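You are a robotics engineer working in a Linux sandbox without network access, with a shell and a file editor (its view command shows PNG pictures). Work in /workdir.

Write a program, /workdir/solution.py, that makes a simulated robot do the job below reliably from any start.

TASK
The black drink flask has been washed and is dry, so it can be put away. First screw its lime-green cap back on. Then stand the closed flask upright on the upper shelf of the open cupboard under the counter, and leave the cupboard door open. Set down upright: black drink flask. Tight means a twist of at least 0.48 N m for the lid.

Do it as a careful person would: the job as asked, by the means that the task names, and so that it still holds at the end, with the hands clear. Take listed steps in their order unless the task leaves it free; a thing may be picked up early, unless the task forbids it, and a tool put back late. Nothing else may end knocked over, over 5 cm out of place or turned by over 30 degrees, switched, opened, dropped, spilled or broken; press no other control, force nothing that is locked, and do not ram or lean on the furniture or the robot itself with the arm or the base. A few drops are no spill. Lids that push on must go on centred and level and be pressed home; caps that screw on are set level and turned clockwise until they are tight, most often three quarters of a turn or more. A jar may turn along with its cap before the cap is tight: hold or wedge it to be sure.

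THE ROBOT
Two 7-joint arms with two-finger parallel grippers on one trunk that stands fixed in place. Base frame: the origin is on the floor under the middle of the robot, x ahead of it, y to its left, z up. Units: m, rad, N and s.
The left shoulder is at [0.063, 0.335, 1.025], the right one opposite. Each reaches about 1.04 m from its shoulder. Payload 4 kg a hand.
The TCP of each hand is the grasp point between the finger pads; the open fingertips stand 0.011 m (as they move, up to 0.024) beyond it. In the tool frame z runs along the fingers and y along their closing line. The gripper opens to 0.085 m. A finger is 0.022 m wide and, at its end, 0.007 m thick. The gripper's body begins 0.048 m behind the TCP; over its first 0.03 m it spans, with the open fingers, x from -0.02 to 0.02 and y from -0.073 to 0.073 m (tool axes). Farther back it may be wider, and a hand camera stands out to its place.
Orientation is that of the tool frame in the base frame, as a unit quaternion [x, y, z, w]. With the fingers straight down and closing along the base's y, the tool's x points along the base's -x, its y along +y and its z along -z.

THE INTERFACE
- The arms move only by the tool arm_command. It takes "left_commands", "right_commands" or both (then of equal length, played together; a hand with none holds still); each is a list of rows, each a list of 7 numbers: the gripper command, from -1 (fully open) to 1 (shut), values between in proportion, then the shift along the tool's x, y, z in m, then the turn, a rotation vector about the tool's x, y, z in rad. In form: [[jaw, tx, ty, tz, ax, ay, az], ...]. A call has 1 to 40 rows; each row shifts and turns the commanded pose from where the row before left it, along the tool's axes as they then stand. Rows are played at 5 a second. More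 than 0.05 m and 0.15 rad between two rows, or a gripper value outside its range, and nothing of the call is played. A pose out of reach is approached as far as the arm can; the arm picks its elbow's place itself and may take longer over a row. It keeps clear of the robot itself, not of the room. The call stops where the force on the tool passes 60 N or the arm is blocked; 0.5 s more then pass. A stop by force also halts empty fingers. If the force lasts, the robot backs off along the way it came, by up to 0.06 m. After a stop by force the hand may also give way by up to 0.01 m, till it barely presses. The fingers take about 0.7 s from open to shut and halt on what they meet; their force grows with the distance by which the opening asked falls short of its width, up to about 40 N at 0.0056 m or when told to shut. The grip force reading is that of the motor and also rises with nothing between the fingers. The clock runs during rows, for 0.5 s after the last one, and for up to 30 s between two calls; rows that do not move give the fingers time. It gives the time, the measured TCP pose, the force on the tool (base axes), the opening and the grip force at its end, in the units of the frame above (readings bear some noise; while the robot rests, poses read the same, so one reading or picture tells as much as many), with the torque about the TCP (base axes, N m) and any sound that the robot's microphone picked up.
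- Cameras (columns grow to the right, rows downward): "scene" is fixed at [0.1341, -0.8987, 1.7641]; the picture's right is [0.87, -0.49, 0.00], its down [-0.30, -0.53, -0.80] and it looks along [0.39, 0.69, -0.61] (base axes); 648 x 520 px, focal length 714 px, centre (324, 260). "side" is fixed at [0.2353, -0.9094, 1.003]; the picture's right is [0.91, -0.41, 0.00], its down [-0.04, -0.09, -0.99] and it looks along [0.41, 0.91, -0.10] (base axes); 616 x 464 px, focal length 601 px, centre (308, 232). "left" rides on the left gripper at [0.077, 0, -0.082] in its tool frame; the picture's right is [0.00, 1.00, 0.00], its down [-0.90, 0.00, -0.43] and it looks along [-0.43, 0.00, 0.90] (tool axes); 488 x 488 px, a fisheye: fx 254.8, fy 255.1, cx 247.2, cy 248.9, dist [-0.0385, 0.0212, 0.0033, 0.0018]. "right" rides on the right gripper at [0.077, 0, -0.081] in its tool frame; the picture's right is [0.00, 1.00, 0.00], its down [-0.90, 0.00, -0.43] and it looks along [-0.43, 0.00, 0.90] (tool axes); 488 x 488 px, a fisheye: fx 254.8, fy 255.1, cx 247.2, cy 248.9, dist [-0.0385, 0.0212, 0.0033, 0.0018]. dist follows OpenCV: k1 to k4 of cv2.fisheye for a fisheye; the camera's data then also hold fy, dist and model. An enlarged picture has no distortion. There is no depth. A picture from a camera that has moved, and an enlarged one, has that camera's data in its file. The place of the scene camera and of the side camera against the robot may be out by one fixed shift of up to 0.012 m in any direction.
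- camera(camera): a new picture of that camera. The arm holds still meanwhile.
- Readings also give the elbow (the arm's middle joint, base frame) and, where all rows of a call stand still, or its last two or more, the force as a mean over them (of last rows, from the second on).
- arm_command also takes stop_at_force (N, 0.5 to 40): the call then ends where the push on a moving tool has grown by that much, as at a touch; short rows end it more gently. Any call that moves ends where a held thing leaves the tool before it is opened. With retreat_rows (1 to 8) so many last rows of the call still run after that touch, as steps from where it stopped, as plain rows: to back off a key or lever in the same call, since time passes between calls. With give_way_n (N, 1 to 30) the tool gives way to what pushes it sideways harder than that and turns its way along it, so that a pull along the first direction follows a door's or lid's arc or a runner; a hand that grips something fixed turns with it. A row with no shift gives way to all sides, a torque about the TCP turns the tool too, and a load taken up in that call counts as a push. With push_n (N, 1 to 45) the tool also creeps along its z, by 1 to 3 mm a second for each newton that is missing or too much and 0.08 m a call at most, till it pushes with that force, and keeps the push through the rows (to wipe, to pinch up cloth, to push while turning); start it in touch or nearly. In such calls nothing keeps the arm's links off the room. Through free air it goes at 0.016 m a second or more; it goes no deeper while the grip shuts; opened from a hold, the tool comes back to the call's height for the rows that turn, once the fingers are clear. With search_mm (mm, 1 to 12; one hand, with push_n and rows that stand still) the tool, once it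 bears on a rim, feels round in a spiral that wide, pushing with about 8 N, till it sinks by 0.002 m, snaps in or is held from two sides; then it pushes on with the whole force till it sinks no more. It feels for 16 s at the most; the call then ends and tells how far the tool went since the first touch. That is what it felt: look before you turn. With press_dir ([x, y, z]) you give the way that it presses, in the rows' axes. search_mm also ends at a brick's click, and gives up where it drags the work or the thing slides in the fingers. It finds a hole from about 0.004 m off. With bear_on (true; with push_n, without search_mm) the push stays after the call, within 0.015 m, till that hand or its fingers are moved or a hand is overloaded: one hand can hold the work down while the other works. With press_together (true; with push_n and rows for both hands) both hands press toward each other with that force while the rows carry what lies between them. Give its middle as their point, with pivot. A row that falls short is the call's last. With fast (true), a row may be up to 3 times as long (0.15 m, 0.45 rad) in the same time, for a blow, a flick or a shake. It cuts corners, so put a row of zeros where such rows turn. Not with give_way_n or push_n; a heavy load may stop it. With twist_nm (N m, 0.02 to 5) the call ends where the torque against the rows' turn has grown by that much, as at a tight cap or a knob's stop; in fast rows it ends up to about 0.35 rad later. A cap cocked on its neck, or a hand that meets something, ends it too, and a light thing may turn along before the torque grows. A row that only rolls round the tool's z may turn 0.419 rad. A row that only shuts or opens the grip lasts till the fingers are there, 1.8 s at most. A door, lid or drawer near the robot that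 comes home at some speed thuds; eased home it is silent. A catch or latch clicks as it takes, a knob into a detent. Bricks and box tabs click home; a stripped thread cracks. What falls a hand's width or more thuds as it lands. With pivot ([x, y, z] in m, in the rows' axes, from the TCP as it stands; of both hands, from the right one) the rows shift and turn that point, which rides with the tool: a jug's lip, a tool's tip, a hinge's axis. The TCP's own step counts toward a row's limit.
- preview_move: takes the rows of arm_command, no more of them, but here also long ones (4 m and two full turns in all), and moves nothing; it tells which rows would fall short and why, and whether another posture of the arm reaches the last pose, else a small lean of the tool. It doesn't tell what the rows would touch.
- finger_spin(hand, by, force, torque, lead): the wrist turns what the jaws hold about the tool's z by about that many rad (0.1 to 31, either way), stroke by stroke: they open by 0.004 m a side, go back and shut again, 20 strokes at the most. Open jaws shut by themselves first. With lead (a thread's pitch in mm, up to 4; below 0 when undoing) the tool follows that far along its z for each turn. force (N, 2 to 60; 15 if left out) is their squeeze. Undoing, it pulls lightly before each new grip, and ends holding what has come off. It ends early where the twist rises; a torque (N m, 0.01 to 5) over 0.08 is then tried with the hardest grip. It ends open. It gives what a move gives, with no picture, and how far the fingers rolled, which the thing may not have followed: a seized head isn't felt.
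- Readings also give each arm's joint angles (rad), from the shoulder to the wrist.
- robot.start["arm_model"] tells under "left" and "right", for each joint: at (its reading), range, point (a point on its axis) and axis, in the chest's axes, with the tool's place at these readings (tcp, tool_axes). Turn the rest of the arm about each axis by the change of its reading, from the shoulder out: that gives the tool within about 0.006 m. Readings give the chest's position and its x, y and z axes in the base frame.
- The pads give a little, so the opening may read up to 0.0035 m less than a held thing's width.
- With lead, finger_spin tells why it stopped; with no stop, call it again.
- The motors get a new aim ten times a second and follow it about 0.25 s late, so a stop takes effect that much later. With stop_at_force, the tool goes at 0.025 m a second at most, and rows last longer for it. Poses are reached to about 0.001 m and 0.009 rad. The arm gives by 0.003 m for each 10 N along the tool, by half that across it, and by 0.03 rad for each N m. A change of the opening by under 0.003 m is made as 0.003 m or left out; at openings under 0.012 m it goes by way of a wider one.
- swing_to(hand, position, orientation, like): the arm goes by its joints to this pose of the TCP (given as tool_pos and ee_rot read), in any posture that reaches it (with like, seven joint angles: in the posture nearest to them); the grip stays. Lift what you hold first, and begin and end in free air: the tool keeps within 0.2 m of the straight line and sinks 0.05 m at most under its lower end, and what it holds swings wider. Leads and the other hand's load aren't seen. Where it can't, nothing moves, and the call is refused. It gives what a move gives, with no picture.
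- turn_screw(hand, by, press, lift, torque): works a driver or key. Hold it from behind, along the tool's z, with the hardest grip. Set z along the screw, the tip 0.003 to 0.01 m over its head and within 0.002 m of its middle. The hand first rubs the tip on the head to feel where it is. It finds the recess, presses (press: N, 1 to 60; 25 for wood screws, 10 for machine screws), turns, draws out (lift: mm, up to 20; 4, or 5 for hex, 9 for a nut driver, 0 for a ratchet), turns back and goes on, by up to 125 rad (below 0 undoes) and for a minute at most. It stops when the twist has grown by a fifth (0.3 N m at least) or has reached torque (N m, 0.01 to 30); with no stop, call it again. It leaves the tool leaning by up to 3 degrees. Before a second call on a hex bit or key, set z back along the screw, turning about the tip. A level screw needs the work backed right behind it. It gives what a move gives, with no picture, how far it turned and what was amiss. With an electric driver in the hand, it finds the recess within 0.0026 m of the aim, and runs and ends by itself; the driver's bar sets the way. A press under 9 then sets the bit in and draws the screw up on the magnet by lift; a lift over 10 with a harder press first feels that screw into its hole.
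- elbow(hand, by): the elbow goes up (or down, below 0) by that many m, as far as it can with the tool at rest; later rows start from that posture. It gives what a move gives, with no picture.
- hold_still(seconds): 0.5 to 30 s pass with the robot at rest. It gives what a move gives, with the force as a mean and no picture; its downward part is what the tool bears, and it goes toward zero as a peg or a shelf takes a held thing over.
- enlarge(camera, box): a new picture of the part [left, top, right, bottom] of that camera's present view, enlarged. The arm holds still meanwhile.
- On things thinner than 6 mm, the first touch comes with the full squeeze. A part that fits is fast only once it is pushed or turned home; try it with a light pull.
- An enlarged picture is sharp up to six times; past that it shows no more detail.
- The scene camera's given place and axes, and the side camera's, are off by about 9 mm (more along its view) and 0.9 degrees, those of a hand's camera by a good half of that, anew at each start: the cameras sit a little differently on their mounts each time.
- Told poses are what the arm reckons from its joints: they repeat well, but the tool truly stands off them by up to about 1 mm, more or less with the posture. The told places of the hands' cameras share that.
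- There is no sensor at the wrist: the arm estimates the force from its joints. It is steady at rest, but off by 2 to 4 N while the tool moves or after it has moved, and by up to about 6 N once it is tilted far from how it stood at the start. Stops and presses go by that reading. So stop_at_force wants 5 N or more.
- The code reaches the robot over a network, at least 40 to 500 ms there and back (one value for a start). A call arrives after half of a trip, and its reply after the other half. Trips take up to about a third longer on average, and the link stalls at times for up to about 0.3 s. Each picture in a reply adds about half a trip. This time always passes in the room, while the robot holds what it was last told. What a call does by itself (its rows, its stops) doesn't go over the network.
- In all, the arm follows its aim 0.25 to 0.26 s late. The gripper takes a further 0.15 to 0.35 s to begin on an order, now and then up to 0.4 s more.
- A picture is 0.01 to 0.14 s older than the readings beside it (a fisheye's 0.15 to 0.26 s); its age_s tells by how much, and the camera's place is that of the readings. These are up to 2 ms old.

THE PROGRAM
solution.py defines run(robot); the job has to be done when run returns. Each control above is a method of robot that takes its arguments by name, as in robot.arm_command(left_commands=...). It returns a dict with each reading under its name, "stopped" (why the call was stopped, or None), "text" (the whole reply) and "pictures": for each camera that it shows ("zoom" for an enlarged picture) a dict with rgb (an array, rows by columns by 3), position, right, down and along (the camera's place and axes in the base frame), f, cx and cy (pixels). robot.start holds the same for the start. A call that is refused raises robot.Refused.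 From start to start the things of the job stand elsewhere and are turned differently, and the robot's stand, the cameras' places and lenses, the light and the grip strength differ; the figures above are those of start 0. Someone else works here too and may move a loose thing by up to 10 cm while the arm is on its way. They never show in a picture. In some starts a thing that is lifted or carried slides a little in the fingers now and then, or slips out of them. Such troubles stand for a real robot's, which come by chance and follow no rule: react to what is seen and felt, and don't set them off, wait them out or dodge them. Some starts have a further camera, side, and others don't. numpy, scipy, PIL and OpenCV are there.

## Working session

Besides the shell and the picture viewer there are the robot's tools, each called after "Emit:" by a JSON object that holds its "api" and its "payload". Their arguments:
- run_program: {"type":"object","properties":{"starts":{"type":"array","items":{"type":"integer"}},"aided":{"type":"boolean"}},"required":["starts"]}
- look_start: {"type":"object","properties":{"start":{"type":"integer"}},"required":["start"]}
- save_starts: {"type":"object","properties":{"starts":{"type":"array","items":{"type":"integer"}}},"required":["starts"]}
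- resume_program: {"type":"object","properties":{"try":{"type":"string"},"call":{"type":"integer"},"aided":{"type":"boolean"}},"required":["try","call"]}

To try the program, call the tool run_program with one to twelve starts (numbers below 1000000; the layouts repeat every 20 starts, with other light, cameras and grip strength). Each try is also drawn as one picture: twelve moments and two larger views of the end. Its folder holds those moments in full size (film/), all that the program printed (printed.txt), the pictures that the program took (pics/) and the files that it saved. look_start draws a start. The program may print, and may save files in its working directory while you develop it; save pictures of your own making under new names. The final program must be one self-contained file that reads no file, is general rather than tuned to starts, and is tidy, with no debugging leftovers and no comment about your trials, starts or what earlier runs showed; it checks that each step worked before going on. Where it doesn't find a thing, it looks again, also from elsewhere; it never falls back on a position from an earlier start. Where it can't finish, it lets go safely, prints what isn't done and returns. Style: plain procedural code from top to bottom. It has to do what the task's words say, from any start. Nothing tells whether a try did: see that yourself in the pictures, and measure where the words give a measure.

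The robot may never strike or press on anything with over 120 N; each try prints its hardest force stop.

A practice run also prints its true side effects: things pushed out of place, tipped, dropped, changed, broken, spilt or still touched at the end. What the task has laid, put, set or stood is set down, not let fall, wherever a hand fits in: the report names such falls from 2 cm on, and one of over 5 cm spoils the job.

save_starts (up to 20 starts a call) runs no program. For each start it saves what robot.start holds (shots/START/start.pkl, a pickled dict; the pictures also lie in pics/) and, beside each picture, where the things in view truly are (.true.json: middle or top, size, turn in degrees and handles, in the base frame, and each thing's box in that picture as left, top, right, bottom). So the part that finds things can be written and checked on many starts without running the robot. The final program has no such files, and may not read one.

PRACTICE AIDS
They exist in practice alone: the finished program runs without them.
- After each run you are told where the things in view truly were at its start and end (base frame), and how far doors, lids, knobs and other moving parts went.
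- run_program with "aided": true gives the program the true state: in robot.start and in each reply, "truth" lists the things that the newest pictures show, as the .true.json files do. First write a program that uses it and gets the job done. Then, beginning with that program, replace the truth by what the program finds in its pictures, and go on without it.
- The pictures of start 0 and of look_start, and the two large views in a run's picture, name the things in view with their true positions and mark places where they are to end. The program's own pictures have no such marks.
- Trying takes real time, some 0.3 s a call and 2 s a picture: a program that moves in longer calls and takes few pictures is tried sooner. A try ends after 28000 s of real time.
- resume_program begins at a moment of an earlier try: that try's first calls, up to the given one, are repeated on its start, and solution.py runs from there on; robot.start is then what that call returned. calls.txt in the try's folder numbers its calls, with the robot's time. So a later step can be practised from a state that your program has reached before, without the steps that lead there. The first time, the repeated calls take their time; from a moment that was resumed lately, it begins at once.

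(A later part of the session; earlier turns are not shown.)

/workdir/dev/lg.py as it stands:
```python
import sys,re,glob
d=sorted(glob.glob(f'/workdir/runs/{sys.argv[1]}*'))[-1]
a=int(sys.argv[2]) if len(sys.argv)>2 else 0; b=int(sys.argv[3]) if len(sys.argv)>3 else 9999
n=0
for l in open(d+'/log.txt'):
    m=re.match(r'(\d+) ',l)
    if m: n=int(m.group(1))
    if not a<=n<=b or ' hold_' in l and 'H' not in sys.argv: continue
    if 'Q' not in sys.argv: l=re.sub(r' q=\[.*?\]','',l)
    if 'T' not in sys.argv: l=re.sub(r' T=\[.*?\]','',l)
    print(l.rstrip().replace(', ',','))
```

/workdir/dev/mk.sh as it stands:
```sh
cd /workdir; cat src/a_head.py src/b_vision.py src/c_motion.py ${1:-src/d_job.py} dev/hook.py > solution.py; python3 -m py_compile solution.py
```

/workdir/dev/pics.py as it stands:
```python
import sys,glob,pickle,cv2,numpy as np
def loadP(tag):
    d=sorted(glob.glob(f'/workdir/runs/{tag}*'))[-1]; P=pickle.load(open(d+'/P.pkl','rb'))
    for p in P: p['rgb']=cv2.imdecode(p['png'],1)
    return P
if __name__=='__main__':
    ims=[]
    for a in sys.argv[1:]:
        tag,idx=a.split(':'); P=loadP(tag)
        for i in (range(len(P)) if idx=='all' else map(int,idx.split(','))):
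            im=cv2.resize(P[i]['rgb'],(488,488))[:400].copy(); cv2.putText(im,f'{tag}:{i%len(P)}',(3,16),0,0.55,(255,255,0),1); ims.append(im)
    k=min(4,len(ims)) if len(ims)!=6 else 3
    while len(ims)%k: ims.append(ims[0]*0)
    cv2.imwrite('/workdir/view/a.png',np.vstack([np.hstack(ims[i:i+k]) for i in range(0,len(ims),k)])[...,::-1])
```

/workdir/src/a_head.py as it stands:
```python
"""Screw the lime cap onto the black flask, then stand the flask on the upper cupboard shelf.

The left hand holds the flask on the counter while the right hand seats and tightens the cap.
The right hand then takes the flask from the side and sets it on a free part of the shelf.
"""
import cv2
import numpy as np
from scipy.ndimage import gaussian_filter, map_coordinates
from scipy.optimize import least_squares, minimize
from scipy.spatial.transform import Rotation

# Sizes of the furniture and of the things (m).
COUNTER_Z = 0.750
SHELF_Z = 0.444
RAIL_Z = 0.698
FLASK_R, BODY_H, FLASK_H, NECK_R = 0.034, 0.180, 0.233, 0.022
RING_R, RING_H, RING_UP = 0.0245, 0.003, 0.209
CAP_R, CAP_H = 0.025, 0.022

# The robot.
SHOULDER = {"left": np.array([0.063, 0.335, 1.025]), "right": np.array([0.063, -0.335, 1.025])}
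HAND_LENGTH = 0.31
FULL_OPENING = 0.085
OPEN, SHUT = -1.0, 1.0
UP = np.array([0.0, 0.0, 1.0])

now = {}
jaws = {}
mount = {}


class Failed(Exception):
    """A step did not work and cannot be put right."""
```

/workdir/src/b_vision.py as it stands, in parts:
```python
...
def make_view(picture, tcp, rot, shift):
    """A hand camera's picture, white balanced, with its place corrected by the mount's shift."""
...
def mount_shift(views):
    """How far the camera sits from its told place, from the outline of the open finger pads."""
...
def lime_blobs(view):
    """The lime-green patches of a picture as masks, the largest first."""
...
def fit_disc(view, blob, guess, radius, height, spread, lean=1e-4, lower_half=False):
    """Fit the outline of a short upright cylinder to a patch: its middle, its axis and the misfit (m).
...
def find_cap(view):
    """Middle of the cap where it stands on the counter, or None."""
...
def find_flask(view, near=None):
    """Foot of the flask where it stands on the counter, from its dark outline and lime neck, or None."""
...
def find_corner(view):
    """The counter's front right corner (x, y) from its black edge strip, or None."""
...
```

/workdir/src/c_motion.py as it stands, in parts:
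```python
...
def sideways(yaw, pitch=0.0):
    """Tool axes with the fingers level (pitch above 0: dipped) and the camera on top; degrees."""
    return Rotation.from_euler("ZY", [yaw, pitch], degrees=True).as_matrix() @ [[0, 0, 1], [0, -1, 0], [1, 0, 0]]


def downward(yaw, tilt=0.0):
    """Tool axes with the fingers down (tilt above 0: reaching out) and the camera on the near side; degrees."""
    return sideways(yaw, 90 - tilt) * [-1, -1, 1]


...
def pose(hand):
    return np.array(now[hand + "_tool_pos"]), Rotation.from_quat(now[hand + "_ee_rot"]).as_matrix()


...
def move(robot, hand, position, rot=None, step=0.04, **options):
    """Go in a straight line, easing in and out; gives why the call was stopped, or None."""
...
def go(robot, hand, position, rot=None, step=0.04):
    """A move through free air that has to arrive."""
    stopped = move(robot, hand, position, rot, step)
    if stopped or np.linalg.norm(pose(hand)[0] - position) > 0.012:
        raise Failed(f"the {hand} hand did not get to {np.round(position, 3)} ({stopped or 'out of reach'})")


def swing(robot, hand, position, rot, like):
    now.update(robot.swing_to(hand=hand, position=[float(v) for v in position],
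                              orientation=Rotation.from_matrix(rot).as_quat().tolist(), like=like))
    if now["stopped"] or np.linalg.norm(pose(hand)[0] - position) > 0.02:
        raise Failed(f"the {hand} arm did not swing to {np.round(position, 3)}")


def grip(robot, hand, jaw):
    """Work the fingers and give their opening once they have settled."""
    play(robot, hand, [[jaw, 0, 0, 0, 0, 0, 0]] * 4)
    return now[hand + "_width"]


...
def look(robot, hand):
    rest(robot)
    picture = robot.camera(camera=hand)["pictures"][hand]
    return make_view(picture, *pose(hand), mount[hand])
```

View /workdir/view/a.png

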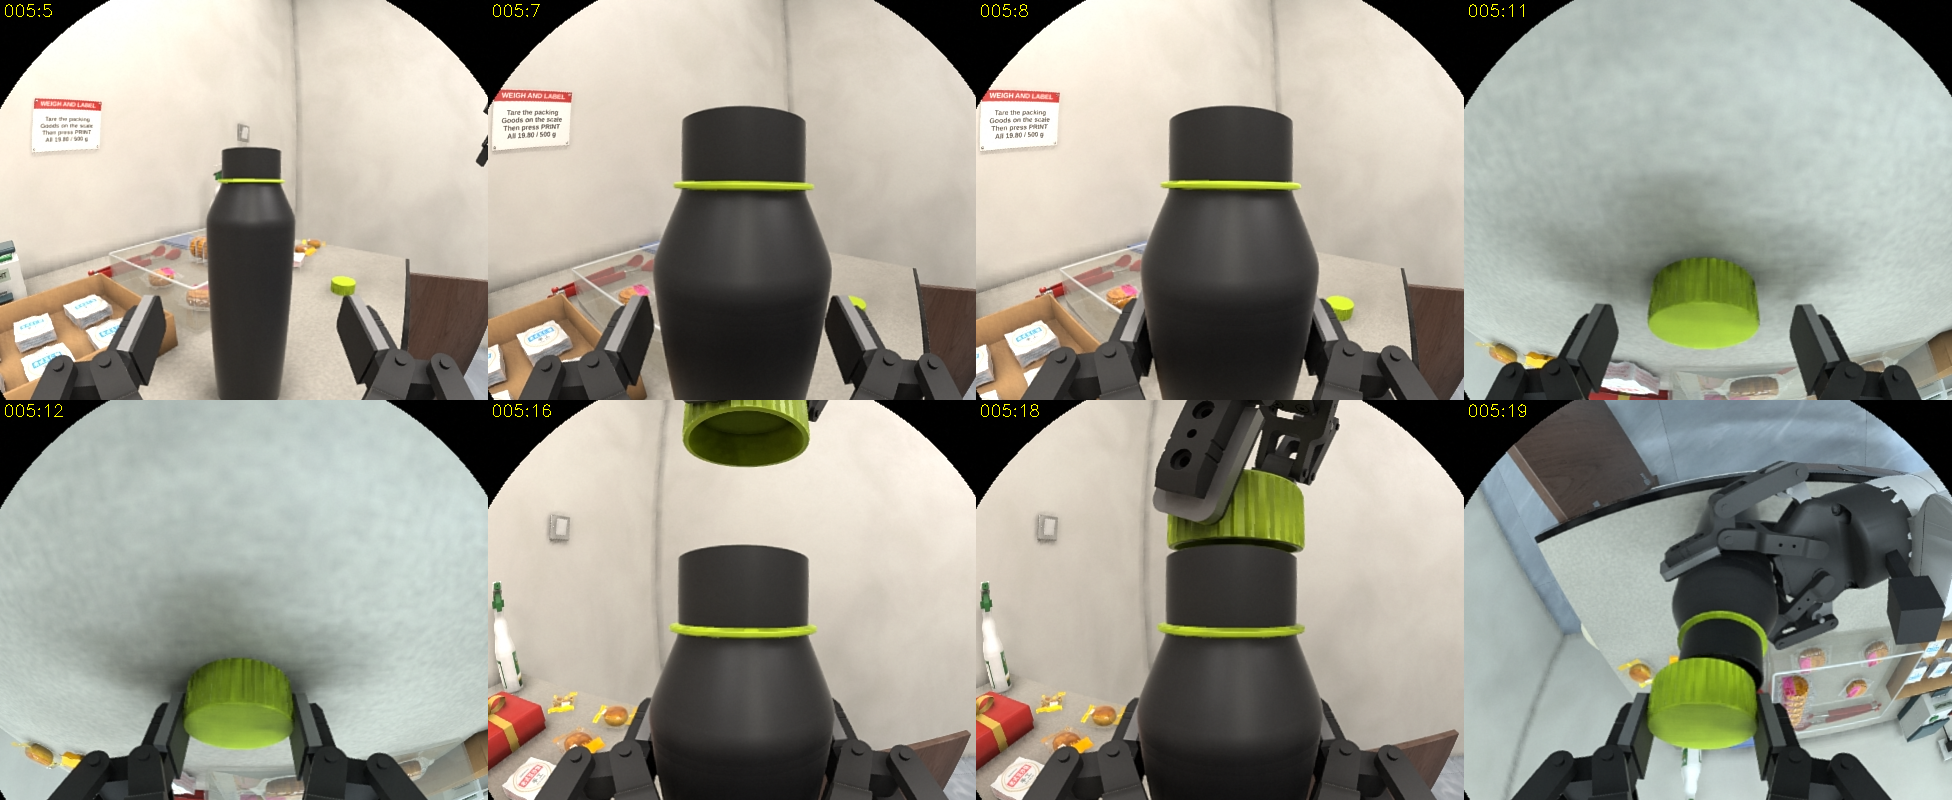

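```bash
cd /workdir; cat > dev/env.py <<'E'
import pickle, json, time, glob, sys
sys.path.insert(0,'/workdir/dev')
from pics import loadP
exec(open('/workdir/src/a_head.py').read()+open('/workdir/src/b_vision.py').read()+open('/workdir/src/c_motion.py').read())
np.set_printoptions(precision=4,suppress=True,linewidth=160)
def V(p): return make_view(p,p['tcp'],p['rot'],p['mount'])
E
cat > dev/t2.py <<'E'
exec(open('dev/env.py').read())
P=loadP('005')
for i in (5,6,7,8,15,16,17,18,19):
    v=V(P[i]); 
    for b in lime_blobs(v)[:2]:
        g=v['tcp']+[0,0,0.06] if i<19 else v['tcp']-[0,0,0.04]
        if i in(5,6): g=np.array([.794,.216,.96])
        m,a,e=fit_disc(v,b,g,RING_R,RING_H,0.05,lower_half=True)
        m2,a2,e2=fit_disc(v,b,g,CAP_R,CAP_H,0.05,lean=0.1)
        if min(e,e2)<0.002 and np.linalg.norm(m-g)<0.1: print(i,b.sum(),'ring',m,'%.4f'%e,'rel',m-v['tcp'],'cap',m2,a2,'%.4f'%e2)
E
python3 dev/t2.py; ls runs/005_start13/film; python3 -c "
import cv2,glob,numpy as np
f=sorted(glob.glob('runs/005_start13/film/*.png'))
cv2.imwrite('view/a.png',np.hstack([cv2.resize(cv2.imread(f[i])[60:360,200:500],None,fx=2,fy=2) for i in (9,10,11)]))"
```

```text
5 363 ring [0.7964 0.2134 0.9619] 0.0005 rel [ 0.059  -0.0843  0.0619] cap [0.8311 0.1618 0.9608] [-0.0175 -0.0043  0.9998] 0.0070
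6 593 ring [0.7948 0.2149 0.9614] 0.0003 rel [ 0.0307 -0.0461  0.0617] cap [0.8153 0.1899 0.9652] [-0.156  -0.1451  0.977 ] 0.0078
7 1414 ring [0.7937 0.216  0.9609] 0.0001 rel [ 0.0003 -0.0009  0.0607] cap [0.8151 0.1837 0.9594] [-0.0095 -0.013   0.9999] 0.0084
8 1415 ring [0.7938 0.216  0.9608] 0.0002 rel [ 0.0005 -0.0009  0.0607] cap [0.8135 0.1826 0.9574] [-0.02   -0.0048  0.9998] 0.0086
15 1403 ring [0.7935 0.2159 0.9753] 0.0001 rel [ 0.0004 -0.0008  0.0606] cap [0.8133 0.1824 0.9719] [-0.0196 -0.0041  0.9998] 0.0086
16 7565 ring [ 0.6882 -0.1988  1.0365] 0.0000 rel [-0.0012 -0.0032  0.1209] cap [ 0.6889 -0.2023  1.0474] [-0.0059  0.0429  0.9991] 0.0005
16 1664 ring [ 0.6872 -0.1893  0.9634] 0.0001 rel [-0.0022  0.0063  0.0478] cap [ 0.6972 -0.2239  0.9561] [ 0.0205 -0.1674  0.9857] 0.0085
17 7521 ring [ 0.688  -0.1981  1.0367] 0.0001 rel [-0.0012 -0.0033  0.1211] cap [ 0.6887 -0.2016  1.0475] [-0.0068  0.0408  0.9991] 0.0006
17 1663 ring [ 0.6869 -0.1883  0.9636] 0.0001 rel [-0.0023  0.0065  0.048 ] cap [ 0.697  -0.2232  0.9562] [ 0.0221 -0.1667  0.9858] 0.0086
18 6869 ring [ 0.6873 -0.1982  0.9914] 0.0002 rel [-0.0019 -0.0034  0.0758] cap [ 0.688  -0.2016  1.001 ] [-0.0094  0.0153  0.9998] 0.0005
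18 1651 ring [ 0.6869 -0.1886  0.9635] 0.0001 rel [-0.0023  0.0062  0.0479] cap [ 0.6953 -0.2242  0.9542] [ 0.0163 -0.1075  0.9941] 0.0084
19 8877 ring [ 0.6856 -0.1996  0.9927] 0.0005 rel [ 0.0002 -0.     -0.0225] cap [ 0.6875 -0.2     1.0009] [ 0.0215 -0.0137  0.9997] 0.0004
19 1045 ring [ 0.6858 -0.1905  0.9646] 0.0005 rel [ 0.0004  0.0091 -0.0506] cap [ 0.7001 -0.1896  0.9434] [ 0.6025 -0.115   0.7898] 0.0028
00_0s.png
01_15s.png
02_21s.png
03_33s.png
04_40s.png
05_47s.png
06_52s.png
07_58s.png
08_66s.png
09_80s.png
10_86s.png
11_89s.png
```

View /workdir/view/a.png

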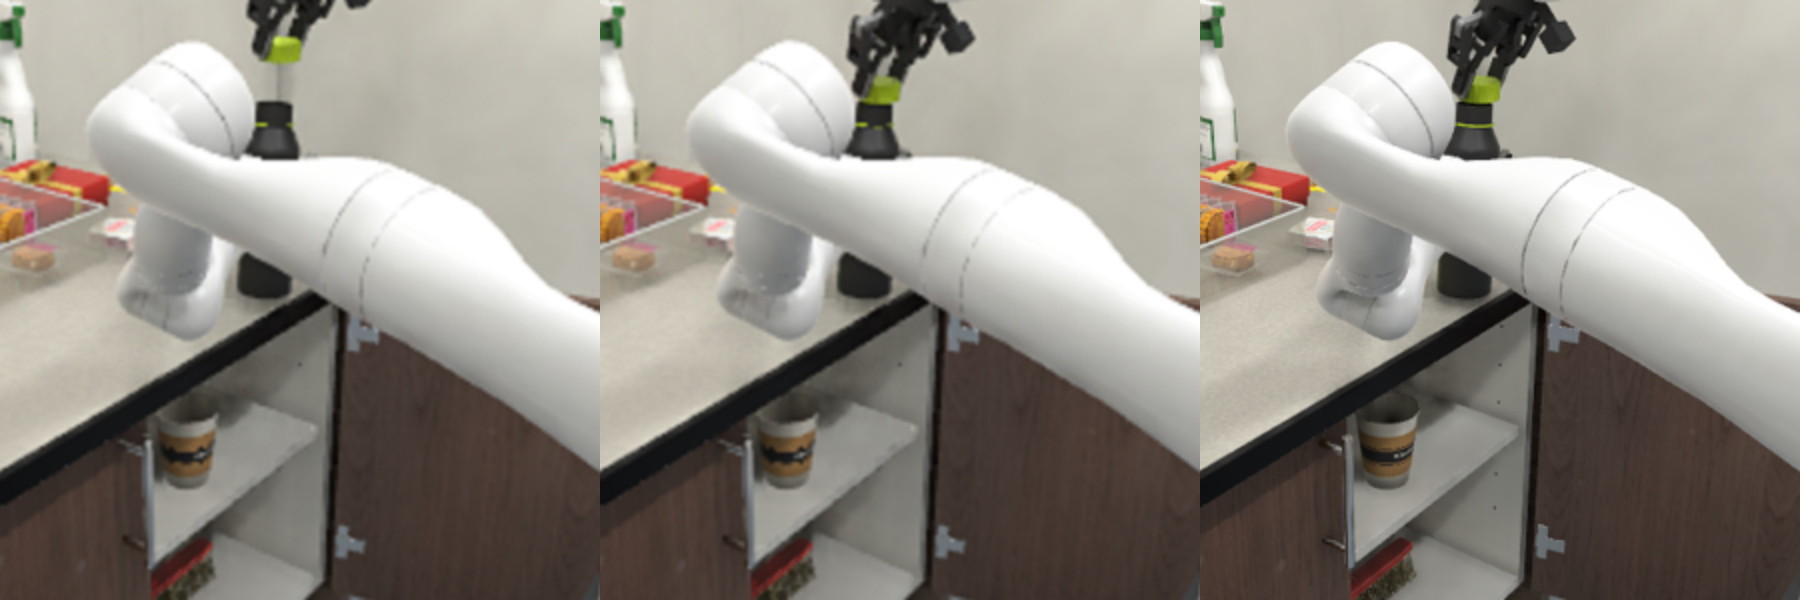

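```bash
cd /workdir; sed -i 's/0.0245, 0.003, 0.209/0.0245, 0.003, 0.211/' src/a_head.py; cat > dev/x1.py <<'E'
def ring_in(view, guess):
    for b in lime_blobs(view)[:3]:
        m,a,e=fit_disc(view,b,guess,RING_R,RING_H,0.05,lower_half=True)
        if e<0.001 and np.linalg.norm(m-guess)<0.06: return m
def run(robot):
    now.update(robot.start)
    first = {}
    for hand in SHOULDER:
        jaws[hand], mount[hand] = OPEN, np.zeros(3)
        first[hand] = make_view(robot.start["pictures"][hand], *pose(hand), mount[hand])
    go(robot, "right", [0.5, -0.17, 1.05], downward(0, 30))
    swing(robot, "left", [0.5, 0.42, 1.1], sideways(-55, 10), [-0.91, 0.54, 0, 1.85, 1.91, -1.64, -0.71])
    for hand in SHOULDER:
        mount[hand], sc = mount_shift([look(robot, hand), first[hand]])
    view = look(robot, "right")
    corner, cap = find_corner(view), find_cap(view)
    flask = find_flask(look(robot, "left"))
    rot = sideways(-55, -10)
    ahead = sideways(-55)[:, 2]
    for back in (0.2, 0.1, 0.005):
        go(robot, "left", flask + 0.15 * UP - back * ahead, rot)
        f2 = find_flask(look(robot, "left"), flask); 
        if np.linalg.norm(f2-flask)>0.03: print('flask moved',back,np.round(f2-flask,3))
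        flask=f2
    grip(robot, "left", SHUT)
    def rep():
        v=look(robot,'left'); m=ring_in(v,v['tcp']+0.06*UP)
        print('F',now['t'],now['left_width'],now['left_gripper_force'],now['left_wrist_force'][2],None if m is None else np.round((m-v['tcp'])@v['rot']*1000,1),end=' | ')
    rep()
    for p in ([*pose('left')[0][:2],0.95],[corner[0]+0.1,0.35,0.95],[corner[0]+0.1,0.12,0.95],[corner[0]+0.1,0.35,0.95],[corner[0]+0.1,0.2,0.95],[corner[0]+0.1,0.35,0.95]):
        if move(robot,'left',np.array(p)): print(now['stopped'])
        rep()
    print()
    rot = downward(0, 22)
    for up in (0.1, 0.0):
        go(robot, "right", cap + (0.004 + up) * UP - 0.012 * rot[:, 2], rot)
        c2 = find_cap(look(robot, "right"))
        if np.linalg.norm(c2-cap)>0.03: print('cap moved',up,np.round(c2-cap,3))
        cap=c2
    grip(robot, "right", SHUT)
    def rep():
        v=look(robot,'right'); m,a,e=fit_disc(v,lime_blobs(v)[0],v['tcp']+0.012*v['rot'][:,2],CAP_R,CAP_H,0.05,lean=0.3)
        print('C',now['right_width'],np.round((m-v['tcp'])@v['rot']*1000,1),np.round(a[:2],2),end=' | ')
    rep()
    for p in (pose('right')[0]+0.04*UP,[0.7,-0.2,1.0],[0.7,-0.05,1.0],[0.7,-0.2,0.9]):
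        if move(robot,'right',np.array(p)): print(now['stopped'])
        rep()
E
sh dev/mk.sh dev/x1.py
```

```text
(no output)
```

Emit:
{"api": "run_program", "payload": {"starts": [13,1,2,3,4,5]}}

```text
start 13: the program ran to its end; ended at 91 s after 61 calls; force stops 0; side effects: flask is still touched; flask/cap is still touched; picture: runs/006_start13/film.png
truly, at the start (base frame, m): black drink bottle middle [0.794, 0.216, 0.866], turned 95.0 degrees
truly, at the end (base frame, m): black drink bottle middle [0.765, 0.319, 0.867], turned 96.0 degrees; lid middle [0.703, -0.199, 0.885], turned -90.0 degrees; red-label pastry middle [0.945, -0.195, 0.762], turned -78.0 degrees; blue-label pastry middle [0.975, 0.372, 0.766], turned -89.0 degrees; orange date cake pack middle [0.95, -0.29, 0.763], turned -10.0 degrees; blue-label pastry middle [0.975, 0.269, 0.766], turned -95.0 degrees; blue-label pastry middle [0.975, 0.475, 0.766], turned -94.0 degrees; mooncake middle [0.962, -0.05, 0.766], turned -82.0 degrees; cardboard stock tray middle [1.03, 0.37, 0.775], turned -90.0 degrees; yellow egg cake pack middle [0.95, -0.385, 0.763], turned -160.0 degrees; mooncake middle [0.97, 0.1, 0.766], turned -65.0 degrees; blue-label pastry middle [1.083, 0.372, 0.766], turned -94.0 degrees; blue-label pastry middle [1.083, 0.269, 0.766], turned -86.0 degrees; blue-label pastry middle [1.083, 0.475, 0.766], turned -86.0 degrees; paper cup middle [0.796, -0.157, 0.5], turned -90.0 degrees; clear display tub middle [1.042, 0.018, 0.787], turned -90.0 degrees
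truly, parts that move: shop scale tare button slides from 0 (shut) to 2 (open) mm: -0 at the start, -0 to -0 on the way, -0 at the end
F 38.7 0.0676 28.6 2.4 [59.8 -0.3 11.1] | F 42.1 0.0676 28.8 -0.7 [59.8 -0.  11.2] | F 45.9 0.0676 28.5 0.6 [59.8 -0.5 11. ] | F 50.0 0.0676 28.7 -0.3 [59.7 -0.5 10.9] | F 54.2 0.0676 28.1 -0.6 [60.  -0.2 11.1] | F 58.3 0.0612 27.3 3.8 [11.4  4.2  6.6] | F 62.2 0.056 25.4 1.3 None | 
C 0.0496 [ 3.   0.3 13.5] [ 0.04 -0.02] | C 0.0496 [ 2.7  0.1 13.7] [ 0.04 -0.02] | C 0.0496 [ 2.2 -0.1 14.5] [ 0.03 -0.01] | C 0.0496 [ 2.3 -0.  14.7] [ 0.03 -0.  ] | C 0.0496 [ 3.2  0.8 12. ] [ 0.01 -0.06] |

start 1: the program ran to its end; ended at 74 s after 61 calls; force stops 0; side effects: flask is still touched; flask/cap is still touched; picture: runs/006_start1/film.png
truly, at the start (base frame, m): black drink bottle middle [0.659, 0.153, 0.866], turned 132.0 degrees
truly, at the end (base frame, m): black drink bottle middle [0.696, 0.349, 0.917], turned 133.0 degrees; lid middle [0.704, -0.199, 0.884], turned -90.0 degrees; red-label pastry middle [0.895, -0.145, 0.762], turned -78.0 degrees; orange date cake pack middle [0.9, -0.24, 0.763], turned -10.0 degrees; yellow egg cake pack middle [0.9, -0.335, 0.763], turned -160.0 degrees; blue-label pastry middle [0.925, 0.319, 0.766], turned -95.0 degrees; blue-label pastry middle [0.925, 0.422, 0.766], turned -89.0 degrees; mooncake middle [0.912, 0.0, 0.766], turned -82.0 degrees; blue-label pastry middle [0.925, 0.525, 0.766], turned -94.0 degrees; mooncake middle [0.975, -0.03, 0.784], turned -90.0 degrees; cardboard stock tray middle [0.98, 0.42, 0.775], turned -90.0 degrees; mooncake middle [0.92, 0.15, 0.766], turned -65.0 degrees; mooncake middle [1.001, -0.03, 0.784], turned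 -90.0 degrees; blue-label pastry middle [1.033, 0.319, 0.766], turned -86.0 degrees; mooncake middle [1.027, -0.03, 0.784], turned -90.0 degrees; blue-label pastry middle [1.033, 0.422, 0.766], turned -94.0 degrees
F 31.8 0.0668 36.0 -0.1 [61.3  0.1 11.7] | F 34.4 0.0668 35.9 -2.0 [61.5 -0.3 11.8] | F 37.6 0.0668 36.0 -1.6 [61.4  0.  11.5] | F 41.2 0.0668 36.3 -1.6 [61.  -0.1 11.4] | F 44.6 0.0668 36.4 -2.1 [61.1 -0.3 11.7] | F 48.4 0.0668 36.8 -1.3 [61.4 -0.1 11.7] | F 51.5 0.0668 36.9 -1.9 [61.4 -0.3 11.7] | 
C 0.0497 [4.8 0.6 6.3] [-0.07 -0.05] | C 0.0497 [5.8 1.3 4.3] [-0.07 -0.12] | C 0.0497 [4.7 0.9 7.3] [ 0.01 -0.14] | C 0.0497 [3.4 0.2 7.6] [-0.15 -0.03] | C 0.0497 [7.  1.5 1.7] [-0.05 -0.11] |

start 2: the program ran to its end; ended at 82 s after 61 calls; force stops 0; side effects: flask is still touched; flask/cap is still touched; picture: runs/006_start2/film.png
truly, at the start (base frame, m): black drink bottle middle [0.7, 0.157, 0.866], turned -142.0 degrees
truly, at the end (base frame, m): black drink bottle middle [0.694, 0.35, 0.917], turned -142.0 degrees; lid middle [0.703, -0.2, 0.885], turned -90.0 degrees; orange date cake pack middle [0.9, -0.19, 0.763], turned -10.0 degrees; yellow egg cake pack middle [0.9, -0.285, 0.763], turned -160.0 degrees; red-label pastry middle [0.895, -0.095, 0.762], turned -78.0 degrees; blue-label pastry middle [0.925, 0.369, 0.766], turned -95.0 degrees; blue-label pastry middle [0.925, 0.472, 0.766], turned -89.0 degrees; mooncake middle [0.92, 0.2, 0.766], turned -65.0 degrees; mooncake middle [0.912, 0.05, 0.766], turned -82.0 degrees; cardboard stock tray middle [0.98, 0.47, 0.775], turned -90.0 degrees; mooncake middle [0.975, 0.02, 0.784], turned -90.0 degrees; blue-label pastry middle [0.925, 0.575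, 0.766], turned -94.0 degrees; blue-label pastry middle [1.033, 0.369, 0.766], turned -86.0 degrees; crushed cake pack middle [1.05, -0.28, 0.757], turned -50.0 degrees; mooncake middle [1.001, 0.02, 0.784], turned -90.0 degrees; box lid middle [1.08, -0.12, 0.792], turned -86.0 degrees
F 34.4 0.0672 31.9 1.9 [59.9 -0.6 10.6] | F 37.4 0.0672 32.1 0.4 [59.8 -0.4 10.5] | F 41.1 0.0672 32.0 0.7 [60.  -0.3 10.8] | F 45.1 0.0672 31.4 1.3 [59.8  0.  10.2] | F 48.9 0.0672 31.8 1.1 [59.9 -0.4 10.6] | F 52.3 0.0672 31.2 0.7 [59.5 -0.9 10.2] | F 55.8 0.0672 31.8 1.5 [59.7 -0.4 10.8] | 
C 0.0496 [4.6 0.1 7.4] [-0.07 -0.06] | C 0.0496 [3.9 0.2 8.6] [-0.06 -0.11] | C 0.0496 [4.8 0.5 9.3] [ 0.04 -0.18] | C 0.0496 [4.3 0.9 9. ] [ 0.02 -0.15] | C 0.0496 [ 3.9 -0.   7.8] [-0.11 -0.03] |

start 3: the program ran to its end; ended at 74 s after 61 calls; force stops 0; side effects: flask is still touched; picture: runs/006_start3/film.png
truly, at the start (base frame, m): black drink bottle middle [0.622, 0.244, 0.866], turned 104.0 degrees
truly, at the end (base frame, m): black drink bottle middle [0.691, 0.35, 0.916], turned 108.0 degrees; lid middle [0.726, -0.105, 0.761], turned 59.0 degrees; red-label pastry middle [0.895, -0.145, 0.762], turned -78.0 degrees; orange date cake pack middle [0.9, -0.24, 0.763], turned -10.0 degrees; yellow egg cake pack middle [0.9, -0.335, 0.763], turned -160.0 degrees; blue-label pastry middle [0.925, 0.319, 0.766], turned -95.0 degrees; blue-label pastry middle [0.925, 0.422, 0.766], turned -89.0 degrees; mooncake middle [0.912, 0.0, 0.766], turned -82.0 degrees; mooncake middle [0.975, -0.03, 0.784], turned -90.0 degrees; blue-label pastry middle [0.925, 0.525, 0.766], turned -94.0 degrees; cardboard stock tray middle [0.98, 0.42, 0.775], turned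 -90.0 degrees; mooncake middle [0.92, 0.15, 0.766], turned -65.0 degrees; mooncake middle [1.001, -0.03, 0.784], turned -90.0 degrees; mooncake middle [1.027, -0.03, 0.784], turned -90.0 degrees; blue-label pastry middle [1.033, 0.319, 0.766], turned -86.0 degrees; blue-label pastry middle [1.033, 0.422, 0.766], turned -94.0 degrees
F 32.8 0.0664 33.3 -1.4 [60.4 -1.4 12.1] | F 35.4 0.0664 32.6 -2.1 [60.7 -1.3 12.3] | F 38.3 0.0664 32.7 -1.5 [60.7 -1.1 11.7] | F 41.9 0.0664 32.1 -2.1 [60.1 -1.7 11.4] | F 45.4 0.0661 30.7 -2.4 [60.4 -1.  10.9] | F 48.4 0.0661 30.4 -1.9 [60.4 -0.9 10.9] | F 51.5 0.0661 30.1 -2.2 [60.2 -0.8 10.7] | 
C 0.0496 [2.7 0.2 8.2] [-0.09 -0.03] | C 0.0496 [2.6 0.  8.4] [-0.08 -0.07] | stopped in row 6 (right hand): the held thing left the tool; the commanded pose is now the measured one
C 0.0 [ 56.   65.9 200. ] [0.08 0.03] | C 0.0 [ 67.8 -54.5 229.6] [-0.17  0.08] | C 0.0 [ 27.   96.4 142.6] [ 0.03 -0.01] |

start 4: the program ran to its end; ended at 104 s after 61 calls; force stops 0; side effects: flask is still touched; flask/cap is still touched; picture: runs/006_start4/film.png
truly, at the start (base frame, m): black drink bottle middle [0.665, 0.287, 0.866], turned 139.0 degrees
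truly, at the end (base frame, m): black drink bottle middle [0.681, 0.373, 0.862], turned 132.0 degrees; lid middle [0.705, -0.2, 0.885], turned -90.0 degrees; red-label pastry middle [0.895, -0.145, 0.762], turned -78.0 degrees; orange date cake pack middle [0.9, -0.24, 0.763], turned -10.0 degrees; yellow egg cake pack middle [0.9, -0.335, 0.763], turned -160.0 degrees; blue-label pastry middle [0.925, 0.319, 0.766], turned -95.0 degrees; blue-label pastry middle [0.925, 0.422, 0.766], turned -89.0 degrees; mooncake middle [0.912, 0.0, 0.766], turned -82.0 degrees; mooncake middle [0.975, -0.03, 0.784], turned -90.0 degrees; blue-label pastry middle [0.925, 0.525, 0.766], turned -94.0 degrees; cardboard stock tray middle [0.98, 0.42, 0.775], turned -90.0 degrees; mooncake middle [0.92, 0.15, 0.766], turned -65.0 degrees; mooncake middle [1.001, -0.03, 0.784], turned -90.0 degrees; mooncake middle [1.027, -0.03, 0.784], turned -90.0 degrees; blue-label pastry middle [1.033, 0.319, 0.766], turned -86.0 degrees; blue-label pastry middle [1.033, 0.422, 0.766], turned -94.0 degrees
F 41.1 0.0655 23.6 1.4 [60.   0.2  9.2] | F 45.1 0.0655 23.6 -0.3 [59.9  0.3  9.8] | F 49.2 0.0655 24.0 -0.9 [60.1  0.1  9.1] | F 54.2 0.0651 23.5 -2.3 [55.7 -0.4  5.3] | F 60.2 0.0588 23.2 4.0 [ 9.  -2.8 12.4] | F 65.6 0.0465 23.7 0.3 None | F 70.0 0.0451 21.2 1.5 None | 
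C 0.0497 [6.6 0.7 3.5] [-0.08 -0.14] | C 0.0497 [6.  1.  4.2] [-0.1  -0.16] | C 0.0497 [5.6 0.8 5. ] [-0.08 -0.11] | C 0.0497 [7.5 1.3 2. ] [-0.01 -0.22] | C 0.0497 [6.8 0.8 1.8] [-0.12 -0.15] |

start 5: the program ran to its end; ended at 78 s after 61 calls; force stops 0; side effects: flask tipped; picture: runs/006_start5/film.png
truly, at the start (base frame, m): black drink bottle middle [0.8, 0.257, 0.866], turned 41.0 degrees
truly, at the end (base frame, m): black drink bottle middle [0.826, 0.168, 0.784], turned 22.0 degrees; lid middle [0.766, -0.002, 0.761], turned -75.0 degrees; orange date cake pack middle [0.95, -0.19, 0.763], turned -10.0 degrees; yellow egg cake pack middle [0.95, -0.285, 0.763], turned -160.0 degrees; blue-label pastry middle [0.975, 0.369, 0.766], turned -95.0 degrees; red-label pastry middle [0.945, -0.095, 0.762], turned -78.0 degrees; blue-label pastry middle [0.975, 0.472, 0.766], turned -89.0 degrees; mooncake middle [0.97, 0.2, 0.766], turned -65.0 degrees; cardboard stock tray middle [1.03, 0.47, 0.775], turned -90.0 degrees; blue-label pastry middle [0.975, 0.575, 0.766], turned -94.0 degrees; mooncake middle [0.962, 0.05, 0.766], turned -82.0 degrees; blue-label pastry middle [1.083, 0.369, 0.766], turned -86.0 degrees; blue-label pastry middle [1.083, 0.472, 0.766], turned -94.0 degrees; mooncake middle [1.025, 0.02, 0.784], turned -90.0 degrees; clear display tub middle [1.043, 0.118, 0.787], turned -90.0 degrees; mooncake middle [1.051, 0.02, 0.784], turned -90.0 degrees
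F 32.8 0.0669 39.8 -1.5 [58.9 -0.7  9.4] | F 36.1 0.0659 39.3 -3.6 [21.6 -0.5  1. ] | stopped in row 5 (left hand): the held thing left the tool; the commanded pose is now the measured one
F 39.3 0.0 32.0 -2.0 None | F 43.0 0.0 31.7 -1.4 None | F 46.6 0.0 31.9 -0.7 None | F 49.8 0.0 31.2 -0.3 None | F 53.2 0.0 31.7 -0.8 None | 
C 0.0496 [10.1  1.1 -2.4] [ 0.06 -0.14] | stopped in row 4 (right hand): the held thing left the tool; the commanded pose is now the measured one
C 0.0 [28.6 -0.9 48.8] [ 0.03 -0.01] | C 0.0 [ 29.7 200.4 249.1] [0.01 0.04] | C 0.0 [ 29.4  47.6 249.3] [0.04 0.01] | C 0.0 [ -7.9 199.8 155.3] [0.01 0.01] |
```

```bash
cd /workdir; python3 dev/pics.py 006_start5:7,8,9,15,16,17 006_start4:10,11,12,16 006_start3:17,18; python3 dev/lg.py 006_start5 20 29 T
```

```text
20 arm_c l t=31.7 p=[0.8017,0.2541,0.9008] w=0.0669 g=39.4 F=[-2.3,0.4,-1.5] T=[-0.18,-0.24,0.14]
22 camera left pic7
23 arm_c l t=35.0 p=[0.802,0.2546,0.9492] w=0.0659 g=39.4 F=[-1.7,0.6,-3.6] T=[-0.24,-0.22,0.07]
25 camera left pic8
26 arm_c l t=38.2 p=[0.742,0.3492,0.9501] w=0.0157 g=0.0 F=[-2.1,0.1,-2.1] T=[-0.08,-0.2,0.1]  ['stopped in row 5 (left hand): the held thing left the tool; the commanded pose is now the measured one']
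28 camera left pic9
29 arm_c l t=41.8 p=[0.7417,0.1202,0.95] w=0.0 g=31.9 F=[-1.4,1.0,-1.4] T=[-0.23,-0.01,0.07]
```

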